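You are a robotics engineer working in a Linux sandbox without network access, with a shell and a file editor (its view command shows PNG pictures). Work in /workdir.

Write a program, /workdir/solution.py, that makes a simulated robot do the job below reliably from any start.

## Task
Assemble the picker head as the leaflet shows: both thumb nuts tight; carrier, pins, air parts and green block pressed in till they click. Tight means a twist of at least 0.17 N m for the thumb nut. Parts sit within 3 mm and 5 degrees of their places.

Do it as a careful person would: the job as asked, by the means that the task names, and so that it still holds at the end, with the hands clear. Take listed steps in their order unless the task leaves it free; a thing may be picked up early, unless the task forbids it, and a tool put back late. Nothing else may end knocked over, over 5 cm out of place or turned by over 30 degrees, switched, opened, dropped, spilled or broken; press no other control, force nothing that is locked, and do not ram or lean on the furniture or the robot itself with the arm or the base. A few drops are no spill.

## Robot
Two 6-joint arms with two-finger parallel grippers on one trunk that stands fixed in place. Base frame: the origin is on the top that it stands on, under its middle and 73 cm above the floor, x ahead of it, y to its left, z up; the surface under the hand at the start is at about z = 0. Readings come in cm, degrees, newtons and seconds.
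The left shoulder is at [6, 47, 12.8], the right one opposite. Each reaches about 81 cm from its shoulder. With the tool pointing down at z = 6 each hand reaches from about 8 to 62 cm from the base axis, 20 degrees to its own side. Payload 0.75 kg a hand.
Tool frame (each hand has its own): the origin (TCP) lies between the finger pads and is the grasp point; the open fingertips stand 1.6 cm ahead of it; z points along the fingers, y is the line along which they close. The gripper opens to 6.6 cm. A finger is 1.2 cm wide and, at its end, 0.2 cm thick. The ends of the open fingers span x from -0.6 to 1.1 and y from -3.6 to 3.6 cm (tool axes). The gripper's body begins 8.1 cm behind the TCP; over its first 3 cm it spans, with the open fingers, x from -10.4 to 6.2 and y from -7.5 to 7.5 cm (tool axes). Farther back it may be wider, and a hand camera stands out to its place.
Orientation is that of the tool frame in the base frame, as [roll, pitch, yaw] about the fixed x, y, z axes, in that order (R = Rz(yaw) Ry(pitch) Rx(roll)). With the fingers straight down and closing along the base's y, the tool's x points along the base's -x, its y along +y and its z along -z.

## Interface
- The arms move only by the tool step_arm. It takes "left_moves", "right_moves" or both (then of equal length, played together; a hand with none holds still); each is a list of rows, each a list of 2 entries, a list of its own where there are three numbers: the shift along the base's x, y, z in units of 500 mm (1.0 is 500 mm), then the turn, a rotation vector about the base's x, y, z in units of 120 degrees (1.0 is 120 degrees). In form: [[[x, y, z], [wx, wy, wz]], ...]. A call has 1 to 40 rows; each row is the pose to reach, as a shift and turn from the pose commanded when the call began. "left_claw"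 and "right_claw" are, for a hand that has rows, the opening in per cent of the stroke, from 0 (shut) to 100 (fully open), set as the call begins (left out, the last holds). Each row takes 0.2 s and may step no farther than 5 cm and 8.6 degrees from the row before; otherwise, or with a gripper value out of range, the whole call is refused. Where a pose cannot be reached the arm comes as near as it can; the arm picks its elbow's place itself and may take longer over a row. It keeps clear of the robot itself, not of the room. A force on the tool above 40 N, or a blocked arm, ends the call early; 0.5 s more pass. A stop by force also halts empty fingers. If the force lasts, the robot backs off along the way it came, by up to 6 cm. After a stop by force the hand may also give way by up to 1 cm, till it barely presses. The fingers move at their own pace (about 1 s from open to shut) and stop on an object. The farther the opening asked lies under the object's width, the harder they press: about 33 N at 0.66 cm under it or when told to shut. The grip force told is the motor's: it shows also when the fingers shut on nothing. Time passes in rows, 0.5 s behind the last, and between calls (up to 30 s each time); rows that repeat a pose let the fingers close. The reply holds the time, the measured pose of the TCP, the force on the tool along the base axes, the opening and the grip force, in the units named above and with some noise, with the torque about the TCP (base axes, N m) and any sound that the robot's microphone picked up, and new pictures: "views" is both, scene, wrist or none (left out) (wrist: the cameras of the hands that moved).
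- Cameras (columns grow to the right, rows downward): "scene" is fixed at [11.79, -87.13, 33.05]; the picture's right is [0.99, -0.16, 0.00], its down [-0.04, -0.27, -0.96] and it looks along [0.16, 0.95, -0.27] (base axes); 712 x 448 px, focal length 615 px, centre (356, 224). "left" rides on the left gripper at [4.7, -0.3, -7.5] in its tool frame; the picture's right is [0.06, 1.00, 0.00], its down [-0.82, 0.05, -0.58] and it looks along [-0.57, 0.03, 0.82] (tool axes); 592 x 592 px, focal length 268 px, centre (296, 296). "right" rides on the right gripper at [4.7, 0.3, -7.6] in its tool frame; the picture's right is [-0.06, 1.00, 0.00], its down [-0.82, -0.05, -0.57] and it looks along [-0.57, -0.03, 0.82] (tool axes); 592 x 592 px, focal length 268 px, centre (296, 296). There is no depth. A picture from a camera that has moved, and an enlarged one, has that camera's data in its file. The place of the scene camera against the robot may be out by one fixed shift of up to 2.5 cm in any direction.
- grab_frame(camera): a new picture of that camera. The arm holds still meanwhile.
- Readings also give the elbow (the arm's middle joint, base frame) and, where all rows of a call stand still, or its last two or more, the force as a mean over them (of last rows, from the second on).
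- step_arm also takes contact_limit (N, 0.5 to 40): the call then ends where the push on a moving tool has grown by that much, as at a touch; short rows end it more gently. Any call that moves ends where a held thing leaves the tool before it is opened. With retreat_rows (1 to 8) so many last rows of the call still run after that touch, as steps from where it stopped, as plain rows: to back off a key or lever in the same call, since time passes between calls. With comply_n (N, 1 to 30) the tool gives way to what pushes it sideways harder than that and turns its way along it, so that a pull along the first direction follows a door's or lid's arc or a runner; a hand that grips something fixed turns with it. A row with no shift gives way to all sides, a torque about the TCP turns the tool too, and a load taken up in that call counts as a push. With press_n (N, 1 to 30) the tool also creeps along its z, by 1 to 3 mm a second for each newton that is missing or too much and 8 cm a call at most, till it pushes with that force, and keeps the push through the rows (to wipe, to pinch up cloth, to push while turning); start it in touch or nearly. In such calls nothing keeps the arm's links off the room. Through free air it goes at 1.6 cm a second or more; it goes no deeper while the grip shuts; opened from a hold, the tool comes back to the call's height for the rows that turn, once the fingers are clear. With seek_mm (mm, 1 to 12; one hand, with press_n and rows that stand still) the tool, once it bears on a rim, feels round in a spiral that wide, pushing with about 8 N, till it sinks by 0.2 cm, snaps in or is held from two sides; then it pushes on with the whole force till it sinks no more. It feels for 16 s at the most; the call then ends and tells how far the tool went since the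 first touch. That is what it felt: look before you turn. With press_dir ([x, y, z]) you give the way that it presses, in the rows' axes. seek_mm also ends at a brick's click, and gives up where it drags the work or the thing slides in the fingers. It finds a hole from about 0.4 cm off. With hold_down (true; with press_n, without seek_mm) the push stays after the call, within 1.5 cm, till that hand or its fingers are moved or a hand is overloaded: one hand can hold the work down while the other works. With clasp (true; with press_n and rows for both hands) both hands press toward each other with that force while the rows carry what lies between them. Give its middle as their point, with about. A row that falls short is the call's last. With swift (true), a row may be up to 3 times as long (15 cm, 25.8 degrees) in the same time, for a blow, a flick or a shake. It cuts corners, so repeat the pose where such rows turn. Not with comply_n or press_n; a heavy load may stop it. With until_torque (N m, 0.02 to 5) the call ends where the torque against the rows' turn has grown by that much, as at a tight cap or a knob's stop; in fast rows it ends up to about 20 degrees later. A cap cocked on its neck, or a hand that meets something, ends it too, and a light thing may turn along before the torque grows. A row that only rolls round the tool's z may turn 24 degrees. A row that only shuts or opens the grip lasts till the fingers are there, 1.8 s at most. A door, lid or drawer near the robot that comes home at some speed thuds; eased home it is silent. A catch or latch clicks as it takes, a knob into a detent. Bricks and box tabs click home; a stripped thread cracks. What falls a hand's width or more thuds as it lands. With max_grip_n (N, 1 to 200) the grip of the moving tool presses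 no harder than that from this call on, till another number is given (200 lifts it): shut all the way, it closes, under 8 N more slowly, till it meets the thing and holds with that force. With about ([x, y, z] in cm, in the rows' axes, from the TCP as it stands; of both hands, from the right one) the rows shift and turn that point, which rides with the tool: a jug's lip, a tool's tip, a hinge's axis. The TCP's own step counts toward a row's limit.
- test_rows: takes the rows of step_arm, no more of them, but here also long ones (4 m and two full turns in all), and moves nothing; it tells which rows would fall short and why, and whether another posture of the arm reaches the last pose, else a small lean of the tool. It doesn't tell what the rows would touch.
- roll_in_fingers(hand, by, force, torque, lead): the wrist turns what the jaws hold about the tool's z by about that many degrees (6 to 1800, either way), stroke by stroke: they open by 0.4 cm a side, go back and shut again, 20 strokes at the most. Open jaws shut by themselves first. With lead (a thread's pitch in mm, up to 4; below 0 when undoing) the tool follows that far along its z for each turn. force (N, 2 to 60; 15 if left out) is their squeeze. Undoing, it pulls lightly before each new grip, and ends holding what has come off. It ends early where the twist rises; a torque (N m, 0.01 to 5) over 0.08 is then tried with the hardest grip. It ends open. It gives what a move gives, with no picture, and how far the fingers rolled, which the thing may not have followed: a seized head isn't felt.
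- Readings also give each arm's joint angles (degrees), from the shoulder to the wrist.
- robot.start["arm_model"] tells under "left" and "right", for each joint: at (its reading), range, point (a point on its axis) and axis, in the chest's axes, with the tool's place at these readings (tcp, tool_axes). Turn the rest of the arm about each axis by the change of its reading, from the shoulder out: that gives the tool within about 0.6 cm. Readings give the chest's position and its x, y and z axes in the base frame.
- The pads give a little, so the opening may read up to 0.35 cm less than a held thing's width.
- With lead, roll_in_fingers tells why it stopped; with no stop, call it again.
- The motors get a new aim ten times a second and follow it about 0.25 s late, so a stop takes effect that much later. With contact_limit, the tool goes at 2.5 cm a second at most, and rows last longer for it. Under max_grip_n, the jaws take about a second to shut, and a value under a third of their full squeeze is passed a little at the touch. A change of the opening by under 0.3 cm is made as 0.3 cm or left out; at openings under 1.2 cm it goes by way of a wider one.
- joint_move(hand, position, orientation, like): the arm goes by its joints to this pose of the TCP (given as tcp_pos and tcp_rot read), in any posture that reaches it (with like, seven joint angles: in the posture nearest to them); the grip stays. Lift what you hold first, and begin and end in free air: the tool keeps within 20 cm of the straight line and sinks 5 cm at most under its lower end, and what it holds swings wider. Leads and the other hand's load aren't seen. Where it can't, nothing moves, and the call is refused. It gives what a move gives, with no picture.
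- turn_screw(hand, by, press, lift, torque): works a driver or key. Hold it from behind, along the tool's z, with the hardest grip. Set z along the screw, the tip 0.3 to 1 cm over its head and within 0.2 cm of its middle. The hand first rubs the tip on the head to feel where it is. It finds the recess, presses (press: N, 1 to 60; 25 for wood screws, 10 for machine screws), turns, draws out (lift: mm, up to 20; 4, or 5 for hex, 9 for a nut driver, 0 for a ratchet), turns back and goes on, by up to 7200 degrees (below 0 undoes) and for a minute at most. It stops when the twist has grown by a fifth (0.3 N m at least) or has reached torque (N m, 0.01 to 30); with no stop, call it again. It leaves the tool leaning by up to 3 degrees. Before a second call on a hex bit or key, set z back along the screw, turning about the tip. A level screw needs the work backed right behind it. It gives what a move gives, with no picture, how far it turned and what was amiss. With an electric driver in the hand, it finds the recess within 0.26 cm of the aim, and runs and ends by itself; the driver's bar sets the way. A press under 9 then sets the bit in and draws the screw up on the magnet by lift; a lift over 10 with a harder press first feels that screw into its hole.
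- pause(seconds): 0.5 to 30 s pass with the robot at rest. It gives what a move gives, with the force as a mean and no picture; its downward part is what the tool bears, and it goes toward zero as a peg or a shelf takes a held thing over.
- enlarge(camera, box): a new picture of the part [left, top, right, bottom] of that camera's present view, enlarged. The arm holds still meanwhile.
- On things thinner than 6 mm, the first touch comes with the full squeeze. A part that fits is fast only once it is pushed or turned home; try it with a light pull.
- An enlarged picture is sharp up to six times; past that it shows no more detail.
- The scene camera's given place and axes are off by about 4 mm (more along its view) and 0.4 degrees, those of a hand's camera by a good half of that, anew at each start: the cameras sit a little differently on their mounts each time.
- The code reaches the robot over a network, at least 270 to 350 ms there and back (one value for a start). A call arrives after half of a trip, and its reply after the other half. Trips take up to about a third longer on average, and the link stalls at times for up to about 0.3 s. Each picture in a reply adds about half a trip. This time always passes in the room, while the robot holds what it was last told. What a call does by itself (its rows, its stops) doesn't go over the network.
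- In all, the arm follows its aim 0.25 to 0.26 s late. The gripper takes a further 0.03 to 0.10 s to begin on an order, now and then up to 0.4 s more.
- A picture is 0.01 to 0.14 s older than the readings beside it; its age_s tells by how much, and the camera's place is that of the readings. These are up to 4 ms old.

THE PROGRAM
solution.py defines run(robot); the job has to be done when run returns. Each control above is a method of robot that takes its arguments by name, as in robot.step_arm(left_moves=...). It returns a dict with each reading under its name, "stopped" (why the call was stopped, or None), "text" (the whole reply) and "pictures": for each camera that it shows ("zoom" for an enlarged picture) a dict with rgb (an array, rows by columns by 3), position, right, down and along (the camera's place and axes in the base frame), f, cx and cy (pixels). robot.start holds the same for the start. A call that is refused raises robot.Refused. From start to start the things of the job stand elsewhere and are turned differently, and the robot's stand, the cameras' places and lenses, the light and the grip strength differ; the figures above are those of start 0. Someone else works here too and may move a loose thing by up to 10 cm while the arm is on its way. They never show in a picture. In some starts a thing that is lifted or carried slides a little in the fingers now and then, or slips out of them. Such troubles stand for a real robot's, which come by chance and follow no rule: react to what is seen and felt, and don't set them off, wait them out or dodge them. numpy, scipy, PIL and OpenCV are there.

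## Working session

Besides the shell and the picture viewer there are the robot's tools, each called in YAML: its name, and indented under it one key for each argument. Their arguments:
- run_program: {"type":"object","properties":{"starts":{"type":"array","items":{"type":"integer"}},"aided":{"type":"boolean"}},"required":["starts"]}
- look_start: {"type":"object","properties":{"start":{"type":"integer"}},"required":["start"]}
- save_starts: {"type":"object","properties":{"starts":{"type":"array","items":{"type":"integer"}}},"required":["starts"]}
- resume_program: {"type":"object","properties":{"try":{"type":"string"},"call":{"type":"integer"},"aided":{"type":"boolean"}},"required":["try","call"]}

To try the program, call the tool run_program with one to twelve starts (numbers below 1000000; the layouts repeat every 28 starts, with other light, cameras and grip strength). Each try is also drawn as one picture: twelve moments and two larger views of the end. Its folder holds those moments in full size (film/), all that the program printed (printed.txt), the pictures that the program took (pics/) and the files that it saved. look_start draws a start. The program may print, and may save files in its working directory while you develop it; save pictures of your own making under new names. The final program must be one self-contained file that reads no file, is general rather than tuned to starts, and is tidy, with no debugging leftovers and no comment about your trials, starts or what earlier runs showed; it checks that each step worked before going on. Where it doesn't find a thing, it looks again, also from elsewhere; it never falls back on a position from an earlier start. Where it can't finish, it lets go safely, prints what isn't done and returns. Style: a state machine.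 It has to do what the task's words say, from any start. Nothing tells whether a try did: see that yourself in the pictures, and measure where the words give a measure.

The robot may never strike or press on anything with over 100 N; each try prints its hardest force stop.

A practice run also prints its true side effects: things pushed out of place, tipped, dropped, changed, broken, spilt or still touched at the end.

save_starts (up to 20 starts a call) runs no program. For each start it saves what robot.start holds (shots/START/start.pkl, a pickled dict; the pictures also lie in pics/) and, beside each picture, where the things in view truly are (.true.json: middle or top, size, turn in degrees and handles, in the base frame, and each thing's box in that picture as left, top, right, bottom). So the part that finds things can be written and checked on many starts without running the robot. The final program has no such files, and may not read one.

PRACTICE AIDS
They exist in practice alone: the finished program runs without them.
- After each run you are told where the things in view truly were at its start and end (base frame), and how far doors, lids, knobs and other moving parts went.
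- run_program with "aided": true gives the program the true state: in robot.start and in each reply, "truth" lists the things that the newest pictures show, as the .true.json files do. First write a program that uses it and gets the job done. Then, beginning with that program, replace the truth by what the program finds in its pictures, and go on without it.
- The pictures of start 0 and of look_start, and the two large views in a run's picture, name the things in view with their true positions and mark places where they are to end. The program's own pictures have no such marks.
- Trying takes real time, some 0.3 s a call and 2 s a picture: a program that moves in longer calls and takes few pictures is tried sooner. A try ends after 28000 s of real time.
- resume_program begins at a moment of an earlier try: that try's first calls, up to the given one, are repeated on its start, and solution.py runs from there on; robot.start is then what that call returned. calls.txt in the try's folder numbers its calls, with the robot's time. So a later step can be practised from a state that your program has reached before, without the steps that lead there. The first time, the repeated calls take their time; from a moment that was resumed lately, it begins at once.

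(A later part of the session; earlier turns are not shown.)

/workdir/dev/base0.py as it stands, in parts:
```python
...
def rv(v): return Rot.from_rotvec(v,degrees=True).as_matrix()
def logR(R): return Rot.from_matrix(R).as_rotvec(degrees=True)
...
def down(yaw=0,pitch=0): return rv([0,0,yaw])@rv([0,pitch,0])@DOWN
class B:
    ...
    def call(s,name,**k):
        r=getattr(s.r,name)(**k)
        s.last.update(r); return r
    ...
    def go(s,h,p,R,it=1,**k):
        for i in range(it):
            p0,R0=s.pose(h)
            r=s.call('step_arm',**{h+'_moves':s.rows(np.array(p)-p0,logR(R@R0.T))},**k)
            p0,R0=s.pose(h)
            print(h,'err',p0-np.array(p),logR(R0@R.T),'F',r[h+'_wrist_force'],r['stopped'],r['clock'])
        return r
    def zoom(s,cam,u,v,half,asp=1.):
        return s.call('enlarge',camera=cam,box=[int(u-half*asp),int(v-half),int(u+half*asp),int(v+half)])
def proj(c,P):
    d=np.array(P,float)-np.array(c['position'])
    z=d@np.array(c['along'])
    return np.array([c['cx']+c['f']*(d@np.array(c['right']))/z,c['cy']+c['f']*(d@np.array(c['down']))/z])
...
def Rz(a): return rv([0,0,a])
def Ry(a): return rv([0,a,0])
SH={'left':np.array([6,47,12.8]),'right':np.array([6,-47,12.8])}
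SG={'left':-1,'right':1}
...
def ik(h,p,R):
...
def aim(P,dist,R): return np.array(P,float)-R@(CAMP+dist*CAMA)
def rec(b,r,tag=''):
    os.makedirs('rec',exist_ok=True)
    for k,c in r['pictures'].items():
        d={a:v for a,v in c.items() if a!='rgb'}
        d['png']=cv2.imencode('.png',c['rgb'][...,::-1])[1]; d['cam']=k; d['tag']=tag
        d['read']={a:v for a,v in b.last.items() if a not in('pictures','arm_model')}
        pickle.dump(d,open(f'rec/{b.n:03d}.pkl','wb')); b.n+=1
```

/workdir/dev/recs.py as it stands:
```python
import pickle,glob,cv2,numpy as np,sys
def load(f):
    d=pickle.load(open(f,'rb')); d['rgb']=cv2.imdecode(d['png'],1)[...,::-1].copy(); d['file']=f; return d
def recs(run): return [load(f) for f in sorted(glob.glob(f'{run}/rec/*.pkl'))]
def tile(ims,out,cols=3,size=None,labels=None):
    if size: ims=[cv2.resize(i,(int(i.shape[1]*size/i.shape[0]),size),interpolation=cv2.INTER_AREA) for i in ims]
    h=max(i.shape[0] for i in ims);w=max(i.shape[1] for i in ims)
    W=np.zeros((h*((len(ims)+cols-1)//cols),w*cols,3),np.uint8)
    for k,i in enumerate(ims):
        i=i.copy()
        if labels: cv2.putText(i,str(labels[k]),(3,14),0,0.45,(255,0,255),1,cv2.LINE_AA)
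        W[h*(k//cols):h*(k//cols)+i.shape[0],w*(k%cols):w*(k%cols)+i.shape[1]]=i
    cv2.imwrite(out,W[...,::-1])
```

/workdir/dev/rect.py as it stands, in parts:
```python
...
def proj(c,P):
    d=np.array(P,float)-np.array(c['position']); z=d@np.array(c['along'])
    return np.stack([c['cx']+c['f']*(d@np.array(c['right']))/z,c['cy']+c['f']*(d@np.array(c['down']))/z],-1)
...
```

```bash
mkdir -p /workdir/src; cd /workdir; cat > src/a_geometry.py <<'E'
import math

import cv2
import numpy as np
from scipy.spatial.transform import Rotation

EX, EY, EZ = np.eye(3)


# ----------------------------------------------------------------------------
# Geometry. Lengths are in cm and poses are 4 x 4 matrices.
# ----------------------------------------------------------------------------

def unit(v):
    v = np.asarray(v, float)
    return v / np.maximum(np.linalg.norm(v, axis=-1, keepdims=True), 1e-12)


def norm(v):
    return float(np.linalg.norm(v))


def cross(a, b):
    return np.array([a[1] * b[2] - a[2] * b[1], a[2] * b[0] - a[0] * b[2], a[0] * b[1] - a[1] * b[0]])


def skew(v):
    return np.array([[0, -v[2], v[1]], [v[2], 0, -v[0]], [-v[1], v[0], 0]])


def rot(w):
    """Rotation matrix of a rotation vector in radians."""
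    angle = norm(w)
    if angle < 1e-12:
        return np.eye(3)
    k = skew(np.asarray(w) / angle)
    return np.eye(3) + math.sin(angle) * k + (1 - math.cos(angle)) * k @ k


def rotvec(r):
    return Rotation.from_matrix(r[:3, :3]).as_rotvec()


def turn(axis, degrees):
    return rot(np.asarray(axis, float) * math.radians(degrees))


def angle_between(a, b):
    return math.degrees(math.acos(np.clip(unit(a) @ unit(b), -1, 1)))


def swing(a, b):
    """The shortest rotation that takes direction a to direction b."""
    axis = cross(a, b)
    if norm(axis) < 1e-9:
        axis = cross(a, EX if abs(a[0]) < 0.9 else EY)
    return turn(unit(axis), angle_between(a, b))


def pose(p=(0, 0, 0), r=None):
    t = np.eye(4)
    t[:3, 3] = p
    if r is not None:
        t[:3, :3] = r
    return t


def inv(t):
    return pose(-t[:3, :3].T @ t[:3, 3], t[:3, :3].T)


def apply(t, points):
    return np.asarray(points, float) @ t[:3, :3].T + t[:3, 3]


def shifted(t, shift):
    return pose(t[:3, 3] + shift, t[:3, :3])


def twisted(t, twist, centre):
    """Pose t after a shift twist[:3] and a turn twist[3:] about centre."""
    r = rot(twist[3:])
    return pose(centre + twist[:3] + r @ (t[:3, 3] - centre), r @ t[:3, :3])


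def twist_between(a, b):
    """The twist about a's origin that takes pose a to pose b."""
    return np.r_[b[:3, 3] - a[:3, 3], rotvec(b[:3, :3] @ a[:3, :3].T)]


def blend(a, b, share):
    return twisted(a, twist_between(a, b) * share, a[:3, 3])


def spread(cm, degrees):
    """Covariance of a twist from its standard deviations."""
    return np.diag(np.r_[np.ones(3) * cm, np.radians(np.ones(3) * degrees)] ** 2)


def circle(radius, sides=32):
    a = np.arange(sides) * 2 * np.pi / sides
    return radius * np.c_[np.cos(a), np.sin(a)]


def oblong(sx, sy, corner=0.0):
    """Outline of a rectangle with rounded corners."""
    points = []
    for k, (u, v) in enumerate(((1, 1), (-1, 1), (-1, -1), (1, -1))):
        for a in np.radians(90 * k + (np.linspace(0, 90, 5) if corner else np.zeros(1))):
            points.append((u * (sx / 2 - corner) + corner * np.cos(a), v * (sy / 2 - corner) + corner * np.sin(a)))
    return np.array(points)


class Solid:
    """A convex body, as the planes that bound it."""

    def __init__(self, normals, offsets, corners):
        self.normals, self.offsets, self.corners = normals, offsets, corners
        self.centre = (corners.min(0) + corners.max(0)) / 2
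        self.radius = np.linalg.norm(corners - self.centre, axis=1).max()

    @staticmethod
    def around(corners):
        from scipy.spatial import ConvexHull
        corners = np.asarray(corners, float)
        planes = np.unique(ConvexHull(corners).equations.round(5), axis=0)
        return Solid(planes[:, :3], -planes[:, 3], corners)

    @staticmethod
    def box(x, y, z):
        return Solid.around([(a, b, c) for a in x for b in y for c in z])

    def moved(self, t):
        normals = self.normals @ t[:3, :3].T
        return Solid(normals, self.offsets + normals @ t[:3, 3], apply(t, self.corners))

    def gap(self, points):
        """How far each point is outside (never more than the true distance)."""
        return (points @ self.normals.T - self.offsets).max(-1)

    def hides(self, points, eye, margin):
        """Which points cannot be seen from eye, were the body grown by margin."""
        hidden = np.zeros(len(points), bool)
        ray, to_centre = points - eye, self.centre - eye
        share = np.clip(ray @ to_centre / (ray * ray).sum(1), 0, 1)
        near = np.linalg.norm(ray * share[:, None] - to_centre, axis=1) < self.radius + 2 * max(margin, 0)
        if near.any():
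            a = points[near] @ self.normals.T - self.offsets - margin
            b = self.normals @ eye - self.offsets - margin
            t = a / np.where(np.abs(a - b) < 1e-9, 1e-9, a - b)
            enter, leave = np.where(a > 0, t, 0).max(1), np.where(b > 0, t, 1).min(1)
            hidden[near] = (enter < leave) & ~((a > 0) & (b > 0)).any(1)
        return hidden


class Shape:
    """A rigid thing as cameras see it: points on its edges, coloured points on its faces, convex solids."""

    def __init__(self, step):
        self.step = step
        self.edges = np.zeros((0, 14))
        self.skin = np.zeros((0, 6))
        self.colours = np.zeros(0, object)
        self.solids = []

    def line(self, a, b, n1, n2, crease=1, weight=1.0):
        """An edge between faces with normals n1 and n2; one that is no crease shows only as an outline."""
        count = max(1, round(norm(b - a) / self.step))
        points = a + np.outer((np.arange(count) + 0.5) / count, b - a)
        weight *= min(1.0, norm(b - a) / count / self.step)
        rest = np.tile(np.r_[unit(b - a), n1, n2, crease, weight], (count, 1))
        self.edges = np.vstack([self.edges, np.c_[points, rest]])

    def mark(self, outline, z, at=(0, 0), weight=1.0):
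        """An outline on a face that looks up, such as a hole's rim."""
        points = np.c_[outline + at, np.full(len(outline), z)]
        for a, b in zip(points, np.roll(points, -1, 0)):
            self.line(a, b, EZ, EZ, 1, weight)
        return self

    def paint(self, points, normal, colour):
        points = np.atleast_2d(points)
        self.skin = np.vstack([self.skin, np.c_[points, np.broadcast_to(normal, points.shape)]])
        self.colours = np.r_[self.colours, [colour] * len(points)]
        return self

    def loft(self, rings, at=(0, 0), colour=None, creases=None, weight=1.0):
        """A convex body through outlines at rising heights; creases lists the rings that show as edges."""
        v = np.array([np.c_[outline + at, np.full(len(outline), z)] for z, outline in rings])
        ahead = np.roll(v, -1, 1)
        normals = unit(np.cross(ahead[:-1] - v[:-1], v[1:] - v[:-1]))
        sides = v.shape[1]
        for i in range(len(v)):
            for j in range(sides):
                below = normals[i - 1, j] if i else -EZ
                above = normals[i, j] if i < len(normals) else EZ
                self.line(v[i, j], ahead[i, j], below, above, creases is None or i in creases, weight)
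                if i < len(normals):
                    sharp = normals[i, j - 1] @ above < 0.8
                    self.line(v[i, j], v[i + 1, j], normals[i, j - 1], above, sharp, weight)
                    if colour and v[i + 1, j, 2] - v[i, j, 2] > 0.3:
                        self._paint_side(v[i, j], ahead[i, j], v[i + 1, j] - v[i, j], above, colour)
        self.solids.append(Solid.around(v[:, ::2 if sides > 24 else 1].reshape(-1, 3)))
        return self

    def _paint_side(self, a, b, rise, normal, colour):
        across = max(1, int(norm(b - a) / 0.5))
        up = max(1, int(norm(rise) / 0.5))
        self.paint([a + (b - a) * (i + 0.5) / across + rise * (k + 0.5) / up
                    for i in range(across) for k in range(up)], normal, colour)

    def lathe(self, profile, at=(0, 0), sides=32, **options):
        return self.loft([(z, circle(r, sides)) for z, r in profile], at, **options)

    def block(self, sx, sy, z0, z1, corner=0.0, at=(0, 0), **options):
        return self.loft([(z0, oblong(sx, sy, corner)), (z1, oblong(sx, sy, corner))], at, **options)

    def joined(self, other, t):
        """This shape together with another one that stands at pose t in it."""
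        both = Shape(self.step)
        edges = other.edges.copy()
        edges[:, :3] = apply(t, edges[:, :3])
        for k in (3, 6, 9):
            edges[:, k:k + 3] = edges[:, k:k + 3] @ t[:3, :3].T
        both.edges = np.vstack([self.edges, edges])
        both.solids = self.solids + [s.moved(t) for s in other.solids]
        return both

E
cat > src/b_vision.py <<'E'

# ----------------------------------------------------------------------------
# Vision: shapes are fitted to the edges in pictures.
# ----------------------------------------------------------------------------

class View:
    """A picture, the pose of its camera, and the solids (in the camera's frame) that ride in front of it."""

    def __init__(self, picture, t=None, blinds=()):
        self.rgb = np.ascontiguousarray(picture["rgb"][..., :3])
        self.f, self.centre = picture["f"], np.array([picture["cx"], picture["cy"]]) - 0.5
        self.size = np.array(self.rgb.shape[1::-1])
        self.pose = View.given_pose(picture) if t is None else t
        self.blinds = list(blinds)
        self.smooth = cv2.GaussianBlur(self.rgb.astype(np.float32), (0, 0), 0.7)
        self._responses = {}

    @staticmethod
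    def given_pose(picture):
        axes = np.array([picture["right"], picture["down"], picture["along"]], float).T
        return pose(picture["position"], Rotation.from_matrix(axes).as_matrix())

    def project(self, points):
        local = apply(inv(self.pose), points)
        return local[..., :2] / np.maximum(local[..., 2:], 0.5) * self.f + self.centre

    def rays(self, pixels):
        flat = (np.asarray(pixels, float) - self.centre) / self.f
        return unit(np.concatenate([flat, np.ones_like(flat[..., :1])], -1) @ self.pose[:3, :3].T)

    def on_level(self, pixels, z):
        rays, eye = self.rays(pixels), self.pose[:3, 3]
        return eye + rays * (z - eye[2]) / np.minimum(rays[..., 2:], -1e-3)

    def shows(self, points, blockers=(), border=3):
        """Which points lie in the picture with nothing known in front of them."""
        local = apply(inv(self.pose), points)
        pixels = self.project(points)
        seen = (local[:, 2] > 2) & ((pixels > border) & (pixels < self.size - 1 - border)).all(1)
        for solid in self.blinds:
            seen[seen] = ~solid.hides(local[seen], np.zeros(3), 0.06)
        for solid in blockers:
            seen[seen] = ~solid.hides(points[seen], self.pose[:3, 3], 0.05)
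        return seen

    def sample(self, pixels):
        pixels = np.asarray(pixels, np.float32)
        grid = pixels.reshape(len(pixels), -1, 2)
        values = cv2.remap(self.smooth, grid, None, cv2.INTER_LINEAR, borderMode=cv2.BORDER_REPLICATE)
        return values.reshape(pixels.shape[:-1] + (3,))

    def responses(self, shrink):
        """For eight directions, how near each pixel of the shrunken picture is to a sharp edge."""
        if shrink not in self._responses:
            small = cv2.resize(self.smooth, None, fx=1 / shrink, fy=1 / shrink, interpolation=cv2.INTER_AREA)
            level = cv2.GaussianBlur(small.mean(2), (0, 0), 1.5) + 25
            sharp = small - cv2.GaussianBlur(small, (0, 0), 2.0)
            gx, gy = cv2.Sobel(sharp, -1, 1, 0) / 8, cv2.Sobel(sharp, -1, 0, 1) / 8
            xx, xy, yy = [cv2.GaussianBlur(m.mean(2), (0, 0), 0.6) for m in (gx * gx, gx * gy, gy * gy)]
            power = np.hypot(xx - yy, 2 * xy) / level ** 2
            strength, heading = power / (power + 0.018 ** 2), np.arctan2(2 * xy, xx - yy)
            maps = []
            for k in range(8):
                response = strength * np.maximum(np.cos(heading - k * np.pi / 4), 0) ** 3
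                maps.append(cv2.GaussianBlur(cv2.dilate(response, np.ones((2, 2))), (0, 0), 0.9))
            self._responses[shrink] = np.array(maps, np.float32)
        return self._responses[shrink]


def outline_of(shape, t, view, blockers=(), most=400):
    """The shape's visible edge points at pose t: places, pixels, normals in the picture, weights."""
    eye = apply(inv(t), view.pose[:3, 3])
    edges = shape.edges
    sight = eye - edges[:, :3]
    front1, front2 = (sight * edges[:, 6:9]).sum(1) > 0, (sight * edges[:, 9:12]).sum(1) > 0
    edges = edges[(front1 != front2) | (front1 & (edges[:, 12] > 0))]
    pixels = view.project(apply(t, edges[:, :3]))
    edges = edges[((pixels > 0) & (pixels < view.size)).all(1)]
    if len(edges) > 1.5 * most:
        total = np.cumsum(edges[:, 13])
        edges = edges[np.unique(np.searchsorted(total, (np.arange(1.5 * most) + 0.5) * total[-1] / (1.5 * most + 1)))]
        edges[:, 13] = 1
    edges = edges[view.shows(apply(t, edges[:, :3]), blockers)]
    for solid in shape.solids:
        edges = edges[~solid.hides(edges[:, :3], eye, -0.03)]
    points = apply(t, edges[:, :3])
    pixels = view.project(points)
    along = view.project(points + 0.01 * edges[:, 3:6] @ t[:3, :3].T) - pixels
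    full = 0.01 * view.f / np.linalg.norm(points - view.pose[:3, 3], axis=1)
    weights = edges[:, 13] * np.minimum(np.linalg.norm(along, axis=1) / full, 1)
    return points, pixels, unit(along)[:, ::-1] * (1, -1), weights


def edge_marks(view, pixels, normals, reach, count=4):
    """Offsets and strengths (0 to 1) of the sharpest edges across each of the given points."""
    offsets = np.arange(-reach - 3, reach + 4)
    across = pixels[:, None] + normals[:, None] * offsets[:, None]
    along = (normals[:, ::-1] * (1, -1))[:, None]
    strip = sum(view.sample(across + k * along) for k in (-1.5, 0, 1.5)) / 3
    slope = np.linalg.norm(strip[:, 2:] - strip[:, :-2], axis=2) / 2
    level = strip[:, 3:-3].mean(2) + 25
    before, here, after = slope[:, 1:-3], slope[:, 2:-2], slope[:, 3:-1]
    wide = cv2.blur(slope, (13, 1))[:, 2:-2]
    contrast = np.maximum(here - 0.6 * wide, 0) / level
    strength = contrast ** 2 / (contrast ** 2 + 0.03 ** 2) * ((here >= before) & (here > after))
    places = offsets[3:-3] + 0.5 * (before - after) / np.minimum(before - 2 * here + after, -1e-6)
    best = np.argsort(-strength, 1)[:, :count]
    return np.take_along_axis(places, best, 1), np.take_along_axis(strength, best, 1)


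class Fit:
    """A fitted pose, its information matrix, and the share of the outline that met an edge."""

    def __init__(self, t, information, score, count):
        self.pose, self.information, self.score, self.count = t, information, score, count


def fit_shape(shape, t, views, covariance, blockers=(), blur=(4.0, 2.0, 1.2), prior=None, centre=None, most=400):
    """Fits the pose to the views' edges. blur: the slack (pixels) of each round; covariance: of the prior pose."""
    prior = t if prior is None else prior
    centre = prior[:3, 3] if centre is None else centre
    stiffness = np.linalg.inv(covariance)
    information, score, count = np.zeros((6, 6)), 0.0, 0.0
    for slack in blur:
        rows = []
        for view in views:
            points, pixels, normals, weights = outline_of(shape, t, view, blockers, most)
            if len(points) < 4:
                continue
            local = apply(inv(view.pose), points)
            gradient = np.c_[normals, -(normals * local[:, :2]).sum(1) / local[:, 2]] * view.f / local[:, 2:]
            gradient = gradient @ view.pose[:3, :3].T
            rows.append((np.c_[gradient, np.cross(points - centre, gradient)], weights,
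                         *edge_marks(view, pixels, normals, int(2.5 * slack + 2))))
        if not rows:
            return Fit(t, np.zeros((6, 6)), 0.0, 0.0)
        jacobian, weights, places, strengths = (np.concatenate(r) for r in zip(*rows))
        change = t @ inv(prior)
        drift = np.r_[apply(change, centre) - centre, rotvec(change)]
        step, count = np.zeros(6), weights.sum()
        trust = min(1.0, 60 / count)
        for width in slack * np.array([1.0, 1.0, 0.85, 0.85, 0.7, 0.7]):
            misses = places - (jacobian @ step)[:, None]
            likely = strengths * np.exp(-0.5 * (misses / width) ** 2)
            likely /= likely.sum(1, keepdims=True) + 0.15
            pull = weights * trust / width ** 2
            information = jacobian.T @ (jacobian * (pull * likely.sum(1))[:, None])
            step += np.linalg.solve(information + stiffness,
                                    jacobian.T @ (pull * (likely * misses).sum(1)) - stiffness @ (drift + step))
        misses = places - (jacobian @ step)[:, None]
        score = weights @ (strengths * np.exp(-0.5 * (misses / max(slack, 1.5)) ** 2)).max(1) / count
        t = twisted(t, step, centre)
    return Fit(t, information, score, count)


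def slide_scores(shape, t, view, reach, shrink, blockers=(), most=120):
    """How well the shape's outline matches when slid by up to reach shrunken pixels each way."""
    _, pixels, normals, weights = outline_of(shape, t, view, blockers, most)
    scores = np.zeros((2 * reach + 1, 2 * reach + 1), np.float32)
    key = (shrink, reach)
    if key not in view._responses:
        view._responses[key] = np.pad(view.responses(shrink), ((0, 0), (reach, reach + 2), (reach, reach + 2)),
                                      constant_values=0.15)
    maps = view._responses[key]
    cells = np.rint((pixels + 0.5) / shrink).astype(int)
    bins = np.rint(np.arctan2(normals[:, 1], normals[:, 0]) * 8 / np.pi).astype(int) % 8
    for (u, v), k, w in zip(cells, bins, weights.astype(np.float32)):
        scores += w * maps[k, v:v + 2 * reach + 1, u:u + 2 * reach + 1]
    return scores / (weights.sum() + 3)


def best_slide(scores, shrink, slack):
    """The best score and its slide in pixels; slides of slack pixels lose a tenth."""
    steps = (np.arange(len(scores)) - len(scores) // 2) * shrink
    scores = scores * (1 - 0.1 * (steps[:, None] ** 2 + steps ** 2) / slack ** 2)
    v, u = np.unravel_index(scores.argmax(), scores.shape)
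    return float(scores[v, u]), np.array([steps[u], steps[v]], float)

E
cat > dev/tools.py <<'E'
import sys,glob,os
sys.path.insert(0,'/workdir/dev')
for f in sorted(glob.glob('/workdir/src/[a-z]_*.py')): exec(compile(open(f).read(),f,'exec'))
from recs import *
import json
np.set_printoptions(precision=3,suppress=True,linewidth=170)
def cam(f):
    c=json.load(open(f.replace('.png','.json'))); c['rgb']=cv2.imread(f)[...,::-1].copy(); return c
def draw(view,items,scale=1,blockers=(),gamma=0.7,crop=None):
    im=(255*(view.rgb/255.)**gamma).astype(np.uint8)
    if scale!=1: im=cv2.resize(im,None,fx=scale,fy=scale,interpolation=cv2.INTER_CUBIC)
    cols=[(255,0,255),(0,255,255),(255,255,0),(255,60,60)]
    for k,(sh,t) in enumerate(items):
        _,px,_,_=outline_of(sh,t,view,blockers,1500)
        for u,v in (px+0.5)*scale-0.5:
            im[min(int(round(v)),im.shape[0]-1),min(int(round(u)),im.shape[1]-1)]=cols[k%4]
            if scale>1 or 1: cv2.circle(im,(int(round(u*8)),int(round(v*8))),5,cols[k%4],-1,cv2.LINE_8,3)
    return im
E
cat > dev/geo1.py <<'E'
from tools import *
P0=dict(fx=11,fy=20,fz=2.4,fc=0.6,fox=0.0,sy=4.5,sr=0.3,sz=10.2,rx=-3.6,ry=7.9,ro=1.3,ri=0.9,hr=0.55,
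 prx=2.7,pry=8.2,prsx=3.4,prsy=2.8,ptx=2.7,pty=-8.3,ptsx=3.0,ptsy=1.35,
 mx=-3.8,my=-0.4,msx=27.4,msy=62,gsx=26.6,gsy=61.2,mc=0.6,
 kx=-1.9,ky=-21.7,ksx=4.0,ksy=13.3,kz=2.0,k1=-16.6,k2=-21.1,kr=0.55,k3=-26.2,k3x=3.1,k3y=1.45,
 nx=5.9,ny=-21.6,nsx=2.6,nsy=12.4,nz=2.0,ix=5.1,iy=21.5,ex=-3.3)
def bench(p):
    s=Shape(0.25); g=type('o',(),p)
    s.block(g.fx,g.fy,0.8,g.fz,g.fc,at=(g.fox,0))
    for k in (1,-1):
        s.lathe([(g.fz,g.sr),(g.sz-0.25,g.sr),(g.sz,g.sr-0.09)],at=(0,k*g.sy),creases=[2],sides=16)
        for r in (g.ro,g.ri,g.hr): s.mark(circle(r),g.fz,(g.rx,k*g.ry))
    s.mark(oblong(g.prsx,g.prsy,0.25),g.fz,(g.prx,g.pry)); s.mark(oblong(g.ptsx,g.ptsy,0.2),g.fz,(g.ptx,g.pty))
    s.block(g.msx,g.msy,0,0.8,g.mc,at=(g.mx,g.my)); s.mark(oblong(g.gsx,g.gsy,0.3),0.8,(g.mx,g.my))
    s.block(g.ksx,g.ksy,0.8,g.kz,0.2,at=(g.kx,g.ky))
    for y in (g.k1,g.k2): s.mark(circle(g.kr),g.kz,(g.kx,y))
    s.mark(oblong(g.k3x,g.k3y,0.2),g.kz,(g.kx,g.k3))
    s.block(g.nsx,g.nsy,0.8,g.nz,0.2,at=(g.nx,g.ny))
    for x in (g.ix,g.ex):
        s.block(5.2,11.6,1.6,2.4,0.3,at=(x,g.iy))
        for k in (1,-1): s.mark(circle(0.42),2.4,(x,g.iy+k*4.5))
    return s
if __name__=='__main__':
    sh=bench(P0); print(len(sh.edges))
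    D='runs/004_start1/pics/'
    V=[View(cam(D+n+'.png')) for n in ('008_scene','009_zoom','010_zoom','011_zoom','012_zoom','013_zoom')]
    t=pose([32.5+0.85,9+0.7,0])
    import time;t0=time.time()
    f=fit_shape(sh,t,V,spread(1,1),blur=(8,5,3,2,1.2)); print(f.pose,f.score,time.time()-t0)
    tile([draw(v,[(sh,f.pose)]) for v in V],'pics/a.png',2)
E
python3 dev/geo1.py
```

```text
5856
[[ 1.     0.001 -0.008 33.128]
 [-0.     1.     0.002  9.616]
 [ 0.008 -0.002  1.     0.433]
 [ 0.     0.     0.     1.   ]] 0.627097771809059 0.22233033180236816
```

View /workdir/pics/a.png

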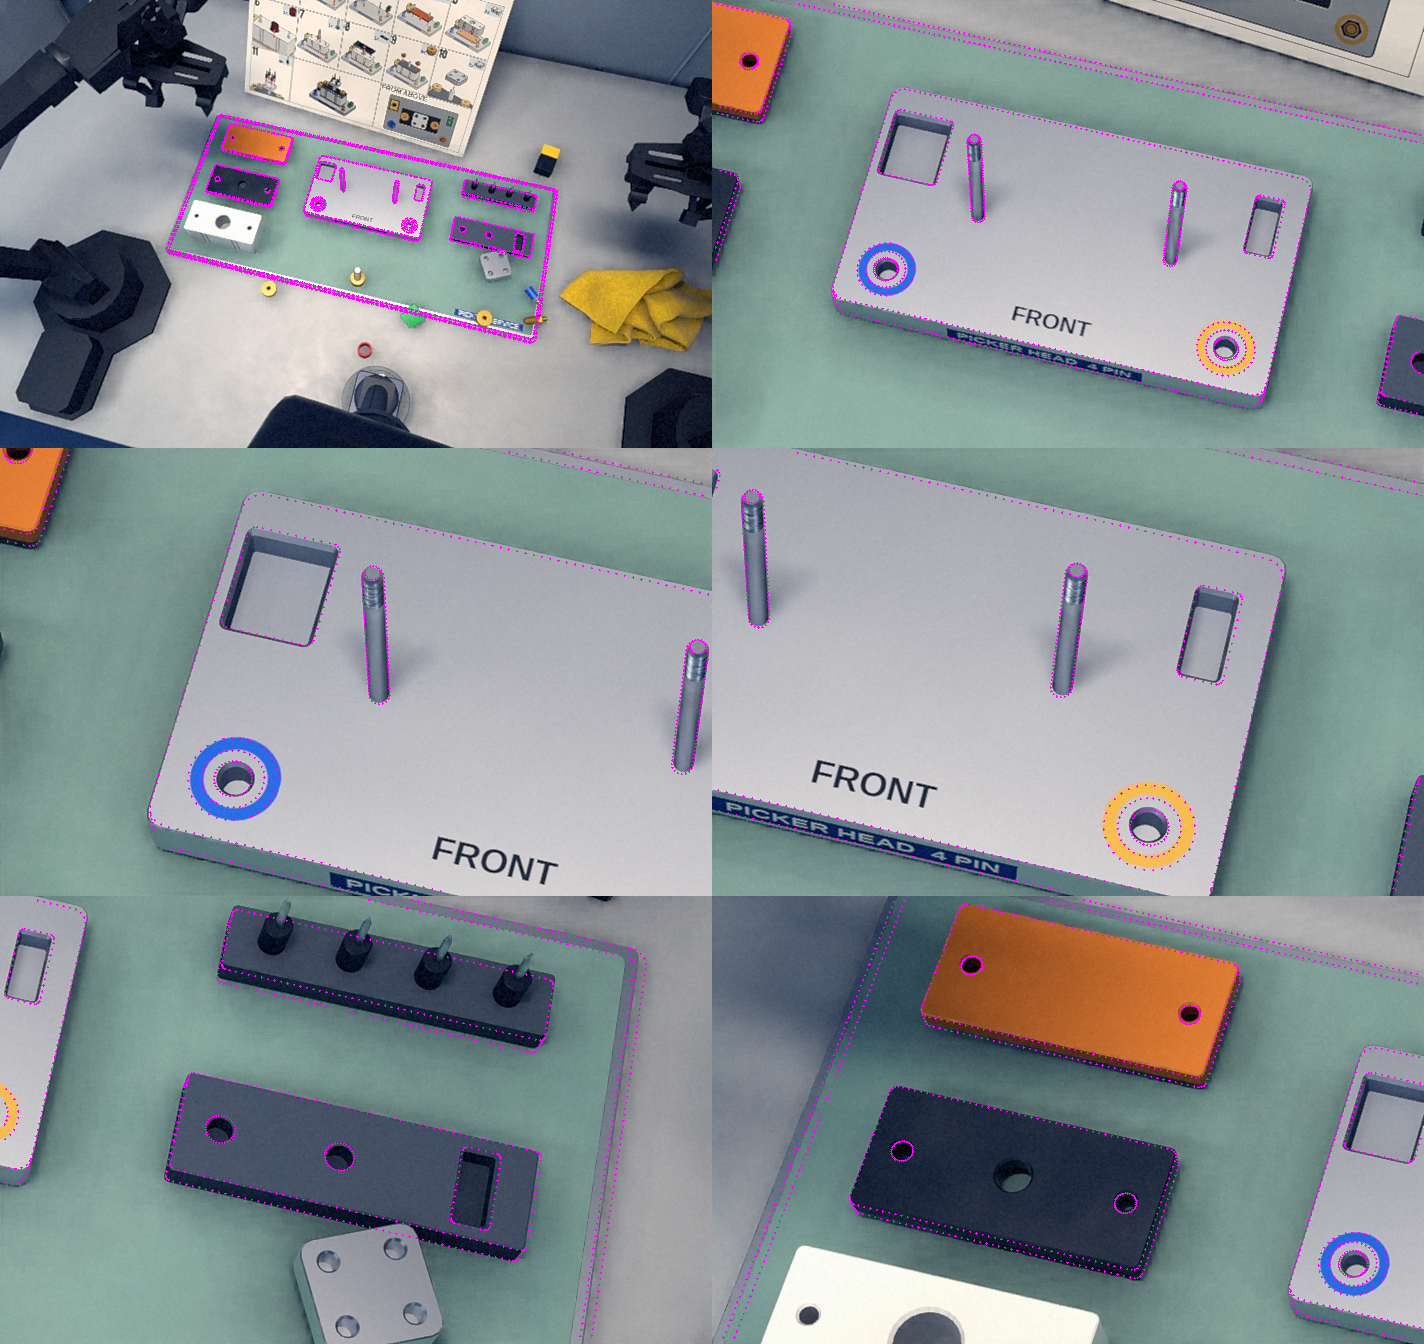

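```bash
cd /workdir; cat >> dev/base0.py <<'E'
def fk(h,a):
    R=Rz(a[0])@Ry(a[1]); p=SH[h]+R@[5.95,0,30]; R=R@Ry(a[2]); p=p+R@[0,0,30]
    R=R@Rz(a[3])@Ry(a[4])@Rz(a[5]); return p+R@[0,0,L3],R
def joints(b,h):
    q=b.last[h+'_joint angles']; s=SG[h]
    return np.array([s*q[0],q[1],q[3],s*q[4],q[5],s*q[6]])
def jgo(b,h,p,R,zmin=13,**k):
    a0=joints(b,h); a1=ik(h,p,R); p0,R0=b.pose(h)
    n=2
    while True:
        path=[fk(h,a0+(a1-a0)*i/n) for i in range(n+1)]
        if all(np.linalg.norm(u[0]-v[0])<4 and np.linalg.norm(logR(u[1]@v[1].T))<7.5 for u,v in zip(path,path[1:])): break
        n+=1
    path=path[1:]+path[-1:]
    while path:
        p0,R0=b.pose(h)
        rows=[[list((pp-p0)/50),list(logR(RR@R0.T)/120)] for pp,RR in path[:16]]; path=path[16:]
        r=b.call('step_arm',**{h+'_moves':rows},**({} if path else k))
    p0,R0=b.pose(h)
    if np.linalg.norm(p0-p)>2: print('FAR',p,p0,r['text'])
    return r
E
cat dev/base0.py > solution.py; cat >> solution.py <<'E'
def run(robot):
    b=B(robot)
    T=robot.start['truth']
    X=T[0]['centre'][0]-5.3;Y=T[0]['centre'][1]-21.5
    rng=np.random.default_rng(int(X*7+Y))
    b.go('left',[22,36,25],down())
    b.go('right',[22,-36,25],down())
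    rec(b,b.call('grab_frame',camera='scene'),'scene')
    for h in ('left','right'):
        n=0
        while n<26:
            P=np.array([X+rng.uniform(-10,4),Y+rng.uniform(-26,26),2])
            az=np.degrees(np.arctan2(*(P-SH[h])[[1,0]]))
            t=rng.uniform(0,45)*(rng.random()<0.7); ta=np.radians(rng.uniform(0,360))
            R=rv([t*np.cos(ta),t*np.sin(ta),0])@down(az+rng.uniform(-120,120))
            p=aim(P,rng.uniform(20,28),R)
            if ik(h,p,R) is None or p[2]<14 or p[2]>24 or p[0]<14 or p[0]>X+6 or (R@CAMA)[2]>-0.55: continue
            if (p+R@[-11,0,-11])[2]<15: continue
            n+=1
            rec(b,jgo(b,h,p,R,views='wrist'),'kin')
            if n%3==0: rec(b,b.zoom(h,296,200,120),'kin')
            if n%6==0:
                for d in ([.1,0,0],[.1,0,0],[0,-.1,0],[0,-.1,0],[-.1,0,0],[-.1,0,0],[0,.1,.1],[0,.1,.1]):
                    p0,R0=b.pose(h)
                    r=b.call('step_arm',**{h+'_moves':[[list(np.array(d)/50),[0,0,0]]]*2},views='wrist'); rec(b,r,'small')
                    p1,R1=b.pose(h)
        jgo(b,h,[22,-36*SG[h],25],down())
    if Y==9:
      for h in ('left','right'):
        b.go(h,[16,-20*SG[h],16],down(180+0*SG[h],0)@np.eye(3) if 0 else down(-90*SG[h]*-1,25))
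        for c in (100,60,30,15,0):
            r=b.call('step_arm',**{h+'_moves':[[[0,0,0],[0,0,0]]]*4,h+'_claw':c},views='wrist'); rec(b,r,'finger')
            rec(b,b.zoom(h,296,280,110),'finger')
        b.call('step_arm',**{h+'_moves':[[[0,0,0],[0,0,0]]]*4,h+'_claw':100})
        jgo(b,h,[22,-36*SG[h],25],down())
E
```

```text
(no output)
```

run_program:
  starts: [1,2,13]
  aided: true

```text
start 1: the program crashed; ended at 71 s after 32 calls; force stops 0; side effects: none; picture: runs/007_start1/film.png
truly, at the start (base frame, cm): insulating plate middle [37.8, 30.5, 2.0], turned -90.0 degrees; cylinder block middle [21.0, 30.5, 3.1], turned -90.0 degrees; return spring middle [7.3, 3.4, 1.1], turned 7.0 degrees; brass piston middle [18.1, 7.3, 3.5], turned 90.0 degrees; end plate middle [29.4, 30.5, 2.0], turned -90.0 degrees; code reader middle [47.2, -19.6, 1.2], turned 3.0 degrees; thumb nut middle [13.1, 20.8, 0.8], turned 100.0 degrees; thumb nut middle [16.5, -13.6, 1.6], turned -24.0 degrees; pin carrier middle [25.4, -13.8, 2.0], turned -65.0 degrees; gripper pin middle [38.5, -8.0, 3.6], turned -90.0 degrees; gripper pin middle [38.5, -11.0, 3.6], turned -90.0 degrees; gripper pin middle [38.5, -14.0, 3.6], turned -90.0 degrees; gripper pin middle [38.5, -17.0, 3.6], turned -90.0 degrees; air fitting middle [22.1, -20.9, 1.5], turned 137.0 degrees; air silencer middle [18.4, -21.6, 1.5], turned -160.0 degrees; terminal block middle [14.3, -2.6, 1.1], turned 180.0 degrees
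truly, at the end (base frame, cm): insulating plate middle [37.8, 30.5, 2.0], turned -90.0 degrees; cylinder block middle [21.0, 30.5, 3.1], turned -90.0 degrees; return spring middle [7.3, 3.4, 1.1], turned 7.0 degrees; brass piston middle [18.1, 7.3, 3.5], turned 90.0 degrees; end plate middle [29.4, 30.5, 2.0], turned -90.0 degrees; code reader middle [47.2, -19.6, 1.2], turned 3.0 degrees; thumb nut middle [13.1, 20.8, 0.8], turned 100.0 degrees; thumb nut middle [16.5, -13.6, 1.6], turned -24.0 degrees; pin carrier middle [25.4, -13.8, 2.0], turned -65.0 degrees; gripper pin middle [38.5, -8.0, 3.6], turned -90.0 degrees; gripper pin middle [38.5, -11.0, 3.6], turned -90.0 degrees; gripper pin middle [38.5, -14.0, 3.6], turned -90.0 degrees; gripper pin middle [38.5, -17.0, 3.6], turned -90.0 degrees; air fitting middle [22.1, -20.9, 1.5], turned 137.0 degrees; air silencer middle [18.4, -21.6, 1.5], turned -160.0 degrees; terminal block middle [14.3, -2.6, 1.1], turned 180.0 degrees
left err [ 0.27 -0.2   0.18] [-0.2 -0.1 -0. ] F [7.8, -7.7, 5.9] None 2.1
right err [0.4  0.13 0.85] [ 0.5 -0.3  0.1] F [6.1, 5.1, 4.1] None 5.5
Traceback (most recent call last):
  File "solution.py", line 97, in run
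    rec(b,jgo(b,h,p,R,views='wrist'),'kin')
          ~~~^^^^^^^^^^^^^^^^^^^^^^^
  File "solution.py", line 74, in jgo
    r=b.call('step_arm',**{h+'_moves':rows},**({} if path else k))
  File "solution.py", line 13, in call
    r=getattr(s.r,name)(**k)
Refused: row 1 steps farther than a row can; nothing moved

start 2: the program crashed; ended at 152 s after 78 calls; force stops 0; side effects: none; picture: runs/007_start2/film.png
truly, at the start (base frame, cm): insulating plate middle [42.8, 20.5, 2.0], turned -90.0 degrees; cylinder block middle [11.3, 8.9, 2.3], turned -65.0 degrees; return spring middle [12.8, -4.2, 1.1], turned 127.0 degrees; brass piston middle [28.9, 15.3, 3.5], turned -16.0 degrees; end plate middle [34.4, 20.5, 2.0], turned -90.0 degrees; code reader middle [41.8, -31.4, 3.4], turned 83.0 degrees; thumb nut middle [28.5, 8.2, 1.6], turned 60.0 degrees; thumb nut middle [29.7, -14.0, 1.6], turned 159.0 degrees; pin carrier middle [21.2, -14.6, 2.0], turned 16.0 degrees; gripper pin middle [43.5, -18.0, 3.6], turned -90.0 degrees; gripper pin middle [43.5, -21.0, 3.6], turned -90.0 degrees; gripper pin middle [43.5, -24.0, 3.6], turned -90.0 degrees; gripper pin middle [43.5, -27.0, 3.6], turned -90.0 degrees; air fitting middle [46.5, -27.8, 1.5], turned -176.0 degrees; air silencer middle [26.0, -25.5, 1.5], turned 88.0 degrees; terminal block middle [47.3, -15.0, 1.5], turned 0.0 degrees
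truly, at the end (base frame, cm): insulating plate middle [42.8, 20.5, 2.0], turned -90.0 degrees; cylinder block middle [11.3, 8.9, 2.3], turned -65.0 degrees; return spring middle [12.8, -4.2, 1.1], turned 127.0 degrees; brass piston middle [28.9, 15.3, 3.5], turned -16.0 degrees; end plate middle [34.4, 20.5, 2.0], turned -90.0 degrees; code reader middle [41.8, -31.4, 3.4], turned 83.0 degrees; thumb nut middle [28.5, 8.2, 1.6], turned 60.0 degrees; thumb nut middle [29.7, -14.0, 1.6], turned 159.0 degrees; pin carrier middle [21.2, -14.6, 2.0], turned 16.0 degrees; gripper pin middle [43.5, -18.0, 3.6], turned -90.0 degrees; gripper pin middle [43.5, -21.0, 3.6], turned -90.0 degrees; gripper pin middle [43.5, -24.0, 3.6], turned -90.0 degrees; gripper pin middle [43.5, -27.0, 3.6], turned -90.0 degrees; air fitting middle [46.5, -27.8, 1.5], turned -176.0 degrees; air silencer middle [26.0, -25.5, 1.5], turned 88.0 degrees; terminal block middle [47.3, -15.0, 1.5], turned 0.0 degrees
left err [ 0.07 -0.19  0.57] [-0.4 -0.3 -0.2] F [5.6, -6.4, 5.1] None 2.9
right err [0.23 0.23 0.37] [ 0.4  0.1 -0.1] F [7.4, 6.4, 4.7] None 5.3
Traceback (most recent call last):
  File "solution.py", line 97, in run
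    rec(b,jgo(b,h,p,R,views='wrist'),'kin')
          ~~~^^^^^^^^^^^^^^^^^^^^^^^
  File "solution.py", line 74, in jgo
    r=b.call('step_arm',**{h+'_moves':rows},**({} if path else k))
  File "solution.py", line 13, in call
    r=getattr(s.r,name)(**k)
Refused: row 1 steps farther than a row can; nothing moved

start 13: the program ran to its end; ended at 301 s after 147 calls; force stops 0; side effects: none; picture: runs/007_start13/film.png
truly, at the start (base frame, cm): insulating plate middle [47.8, 15.5, 2.0], turned -90.0 degrees; cylinder block middle [24.7, -12.5, 2.9], turned 94.0 degrees; return spring middle [33.3, 5.8, 1.9], turned -5.0 degrees; brass piston middle [19.0, 7.7, 1.0], turned -83.0 degrees; end plate middle [39.4, 15.5, 2.0], turned -90.0 degrees; code reader middle [26.9, -32.2, 3.4], turned 167.0 degrees; thumb nut middle [17.0, -0.1, 0.8], turned -42.0 degrees; thumb nut middle [36.7, -35.9, 1.6], turned 30.0 degrees; pin carrier middle [29.2, -24.6, 2.0], turned -44.0 degrees; gripper pin middle [48.5, -23.0, 3.6], turned -90.0 degrees; gripper pin middle [48.5, -26.0, 3.6], turned -90.0 degrees; gripper pin middle [48.5, -29.0, 3.6], turned -90.0 degrees; gripper pin middle [48.5, -32.0, 3.6], turned -90.0 degrees; air fitting middle [45.3, -20.9, 1.5], turned 9.0 degrees; air silencer middle [49.7, -34.9, 1.5], turned -110.0 degrees; terminal block middle [35.8, -27.2, 1.6], turned 139.0 degrees
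truly, at the end (base frame, cm): insulating plate middle [47.8, 15.5, 2.0], turned -90.0 degrees; cylinder block middle [24.7, -12.5, 2.9], turned 94.0 degrees; return spring middle [33.3, 5.8, 1.9], turned -5.0 degrees; brass piston middle [19.0, 7.7, 1.0], turned -83.0 degrees; end plate middle [39.4, 15.5, 2.0], turned -90.0 degrees; code reader middle [26.9, -32.2, 3.4], turned 167.0 degrees; thumb nut middle [17.0, -0.1, 0.8], turned -42.0 degrees; thumb nut middle [36.7, -35.9, 1.6], turned 30.0 degrees; pin carrier middle [29.2, -24.6, 2.0], turned -44.0 degrees; gripper pin middle [48.5, -23.0, 3.6], turned -90.0 degrees; gripper pin middle [48.5, -26.0, 3.6], turned -90.0 degrees; gripper pin middle [48.5, -29.0, 3.6], turned -90.0 degrees; gripper pin middle [48.5, -32.0, 3.6], turned -90.0 degrees; air fitting middle [45.3, -20.9, 1.5], turned 9.0 degrees; air silencer middle [49.7, -34.9, 1.5], turned -110.0 degrees; terminal block middle [35.8, -27.2, 1.6], turned 139.0 degrees
left err [ 0.06 -0.06  0.64] [-0.4 -0.2 -0.1] F [6.9, -6.3, 4.6] None 3.0
right err [0.07 0.11 0.32] [ 0.3 -0.  -0.2] F [7.7, 5.9, 7.0] None 5.4
FAR [37.81  1.26 14.48] [37.9   1.35 12.42] clock: 163.8
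left_tcp_pos: [22.29, 35.79, 25.18]
left_tcp_rot: [179.5, -0.4, 179.6]
left_wrist_force: [3.3, -3.0, 1.4]
left_wrist_torque: [0.03, 0.14, -0.03]
left_opening: 6.6
left_gripper_force: 0.1
left_joint angles: [34.7, -29.9, 0.0, 113.4, -0.1, 97.1, 34.2]
left_elbow: [-2.09, 52.61, 41.79]
right_tcp_pos: [37.9, 1.35, 12.42]
right_tcp_rot: [-157.1, -3.9, -78.2]
right_wrist_force: [12.9, 24.4, 3.7]
right_wrist_torque: [-0.27, 0.11, -0.09]
right_opening: 6.6
right_gripper_force: 0.0
right_joint angles: [63.4, 39.6, 0.0, 53.0, -20.7, 76.5, -36.3]
right_elbow: [16.59, -25.81, 32.09]
right joints allow a turn about the tool's z of: [210.0, -140.0]
chest position: [-0.01, 0.01, 12.8]
chest axes: [[1.0, 0.0, 0.0], [0.0, 1.0, 0.0], [0.0, 0.0, 1.0]]
```

```bash
cd /workdir; sed -i 's/path\[:16\]\]; path=path\[16:\]/path[:40]]; path=path[40:]/' dev/base0.py; cat dev/base0.py > solution.py; cat >> solution.py <<'E'
def run(robot):
    b=B(robot)
    b.go('left',[22,36,25],down())
    b.go('right',[22,-36,25],down())
    r=b.call('grab_frame',camera='scene'); c=r['pictures']['scene']; C=np.array(c['position'])
    for h in ('left','right'):
        s=SG[h]
        jgo(b,h,[8,-18*s,12],down(90*s,20))
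        for cl in (100,60,30,15,0):
            r=b.call('step_arm',**{h+'_moves':[[[0,0,0],[0,0,0]]]*5,h+'_claw':cl},views='wrist'); rec(b,r,'finger')
            rec(b,b.zoom(h,296,280,110),'finger')
        b.call('step_arm',**{h+'_moves':[[[0,0,0],[0,0,0]]]*4,h+'_claw':100})
        jgo(b,h,[22,-36*s,25],down())
    h='right'; P=np.array([20,-2,22.])
    v=(P-np.array([0,6,0])-C); v/=np.linalg.norm(v)
    z=np.array([0.3,1,0]); z-=v*(z@v); z/=np.linalg.norm(z)
    for x in (v,np.cross(v,z)):
        R=np.c_[x,np.cross(z,x),z]
        if ik(h,P,R) is None: print('noik'); continue
        jgo(b,h,P,R)
        for cl in (100,0):
            b.call('step_arm',**{h+'_moves':[[[0,0,0],[0,0,0]]]*5,h+'_claw':cl})
            u,w=proj(c,P-z*7); rec(b,b.zoom('scene',u,w,115,1.59),'side')
            u,w=proj(c,P-z*2); rec(b,b.zoom('scene',u,w,50,1.59),'side')
E
```

```text
(no output)
```

run_program:
  starts: [1]

```text
start 1: the program ran to its end; ended at 55 s after 29 calls; force stops 0; side effects: none; picture: runs/008_start1/film.png
truly, at the start (base frame, cm): insulating plate middle [37.8, 30.5, 2.0], turned -90.0 degrees; cylinder block middle [21.0, 30.5, 3.1], turned -90.0 degrees; return spring middle [7.3, 3.4, 1.1], turned 7.0 degrees; brass piston middle [18.1, 7.3, 3.5], turned 90.0 degrees; end plate middle [29.4, 30.5, 2.0], turned -90.0 degrees; code reader middle [47.2, -19.6, 1.2], turned 3.0 degrees; thumb nut middle [13.1, 20.8, 0.8], turned 100.0 degrees; thumb nut middle [16.5, -13.6, 1.6], turned -24.0 degrees; pin carrier middle [25.4, -13.8, 2.0], turned -65.0 degrees; gripper pin middle [38.5, -8.0, 3.6], turned -90.0 degrees; gripper pin middle [38.5, -11.0, 3.6], turned -90.0 degrees; gripper pin middle [38.5, -14.0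, 3.6], turned -90.0 degrees; gripper pin middle [38.5, -17.0, 3.6], turned -90.0 degrees; air fitting middle [22.1, -20.9, 1.5], turned 137.0 degrees; air silencer middle [18.4, -21.6, 1.5], turned -160.0 degrees; terminal block middle [14.3, -2.6, 1.1], turned 180.0 degrees
truly, at the end (base frame, cm): insulating plate middle [37.8, 30.5, 2.0], turned -90.0 degrees; cylinder block middle [21.0, 30.5, 3.1], turned -90.0 degrees; return spring middle [7.3, 3.4, 1.1], turned 7.0 degrees; brass piston middle [18.1, 7.3, 3.5], turned 90.0 degrees; end plate middle [29.4, 30.5, 2.0], turned -90.0 degrees; code reader middle [47.2, -19.6, 1.2], turned 3.0 degrees; thumb nut middle [13.1, 20.8, 0.8], turned 100.0 degrees; thumb nut middle [16.5, -13.6, 1.6], turned -24.0 degrees; pin carrier middle [25.4, -13.8, 2.0], turned -65.0 degrees; gripper pin middle [38.5, -8.0, 3.6], turned -90.0 degrees; gripper pin middle [38.5, -11.0, 3.6], turned -90.0 degrees; gripper pin middle [38.5, -14.0, 3.6], turned -90.0 degrees; gripper pin middle [38.5, -17.0, 3.6], turned -90.0 degrees; air fitting middle [22.1, -20.9, 1.5], turned 137.0 degrees; air silencer middle [18.4, -21.6, 1.5], turned -160.0 degrees; terminal block middle [14.3, -2.6, 1.1], turned 180.0 degrees
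left err [ 0.3  -0.2   0.17] [-0.2 -0.   0. ] F [7.8, -7.7, 5.9] None 2.2
right err [0.32 0.12 0.86] [ 0.4 -0.2  0.1] F [5.2, 5.3, 5.0] None 5.5
noik
noik
```

```bash
cd /workdir; cat > t.py <<'E'
import sys;sys.path.insert(0,'dev')
from recs import *
import glob
R=recs(sorted(glob.glob('runs/*'))[-1])
g=lambda i:(255*(i/255.)**0.6).astype(np.uint8)
tile([g(r['rgb']) for r in R[:10:2]+R[1:10:2]],'pics/a.png',5,340,[r['read']['left_opening'] for r in R[:10:2]+R[1:10:2]])
S=[r for r in R if r['tag']=='side']
tile([g(r['rgb']) for r in S[:3]+S[4:7]],'pics/b.png',2)
E
python3 t.py
```

```text
Traceback (most recent call last):
  File "/workdir/t.py", line 8, in <module>
    tile([g(r['rgb']) for r in S[:3]+S[4:7]],'pics/b.png',2)
    ~~~~^^^^^^^^^^^^^^^^^^^^^^^^^^^^^^^^^^^^^^^^^^^^^^^^^^^^
  File "/workdir/dev/recs.py", line 7, in tile
    h=max(i.shape[0] for i in ims);w=max(i.shape[1] for i in ims)
ValueError: max() iterable argument is empty
```

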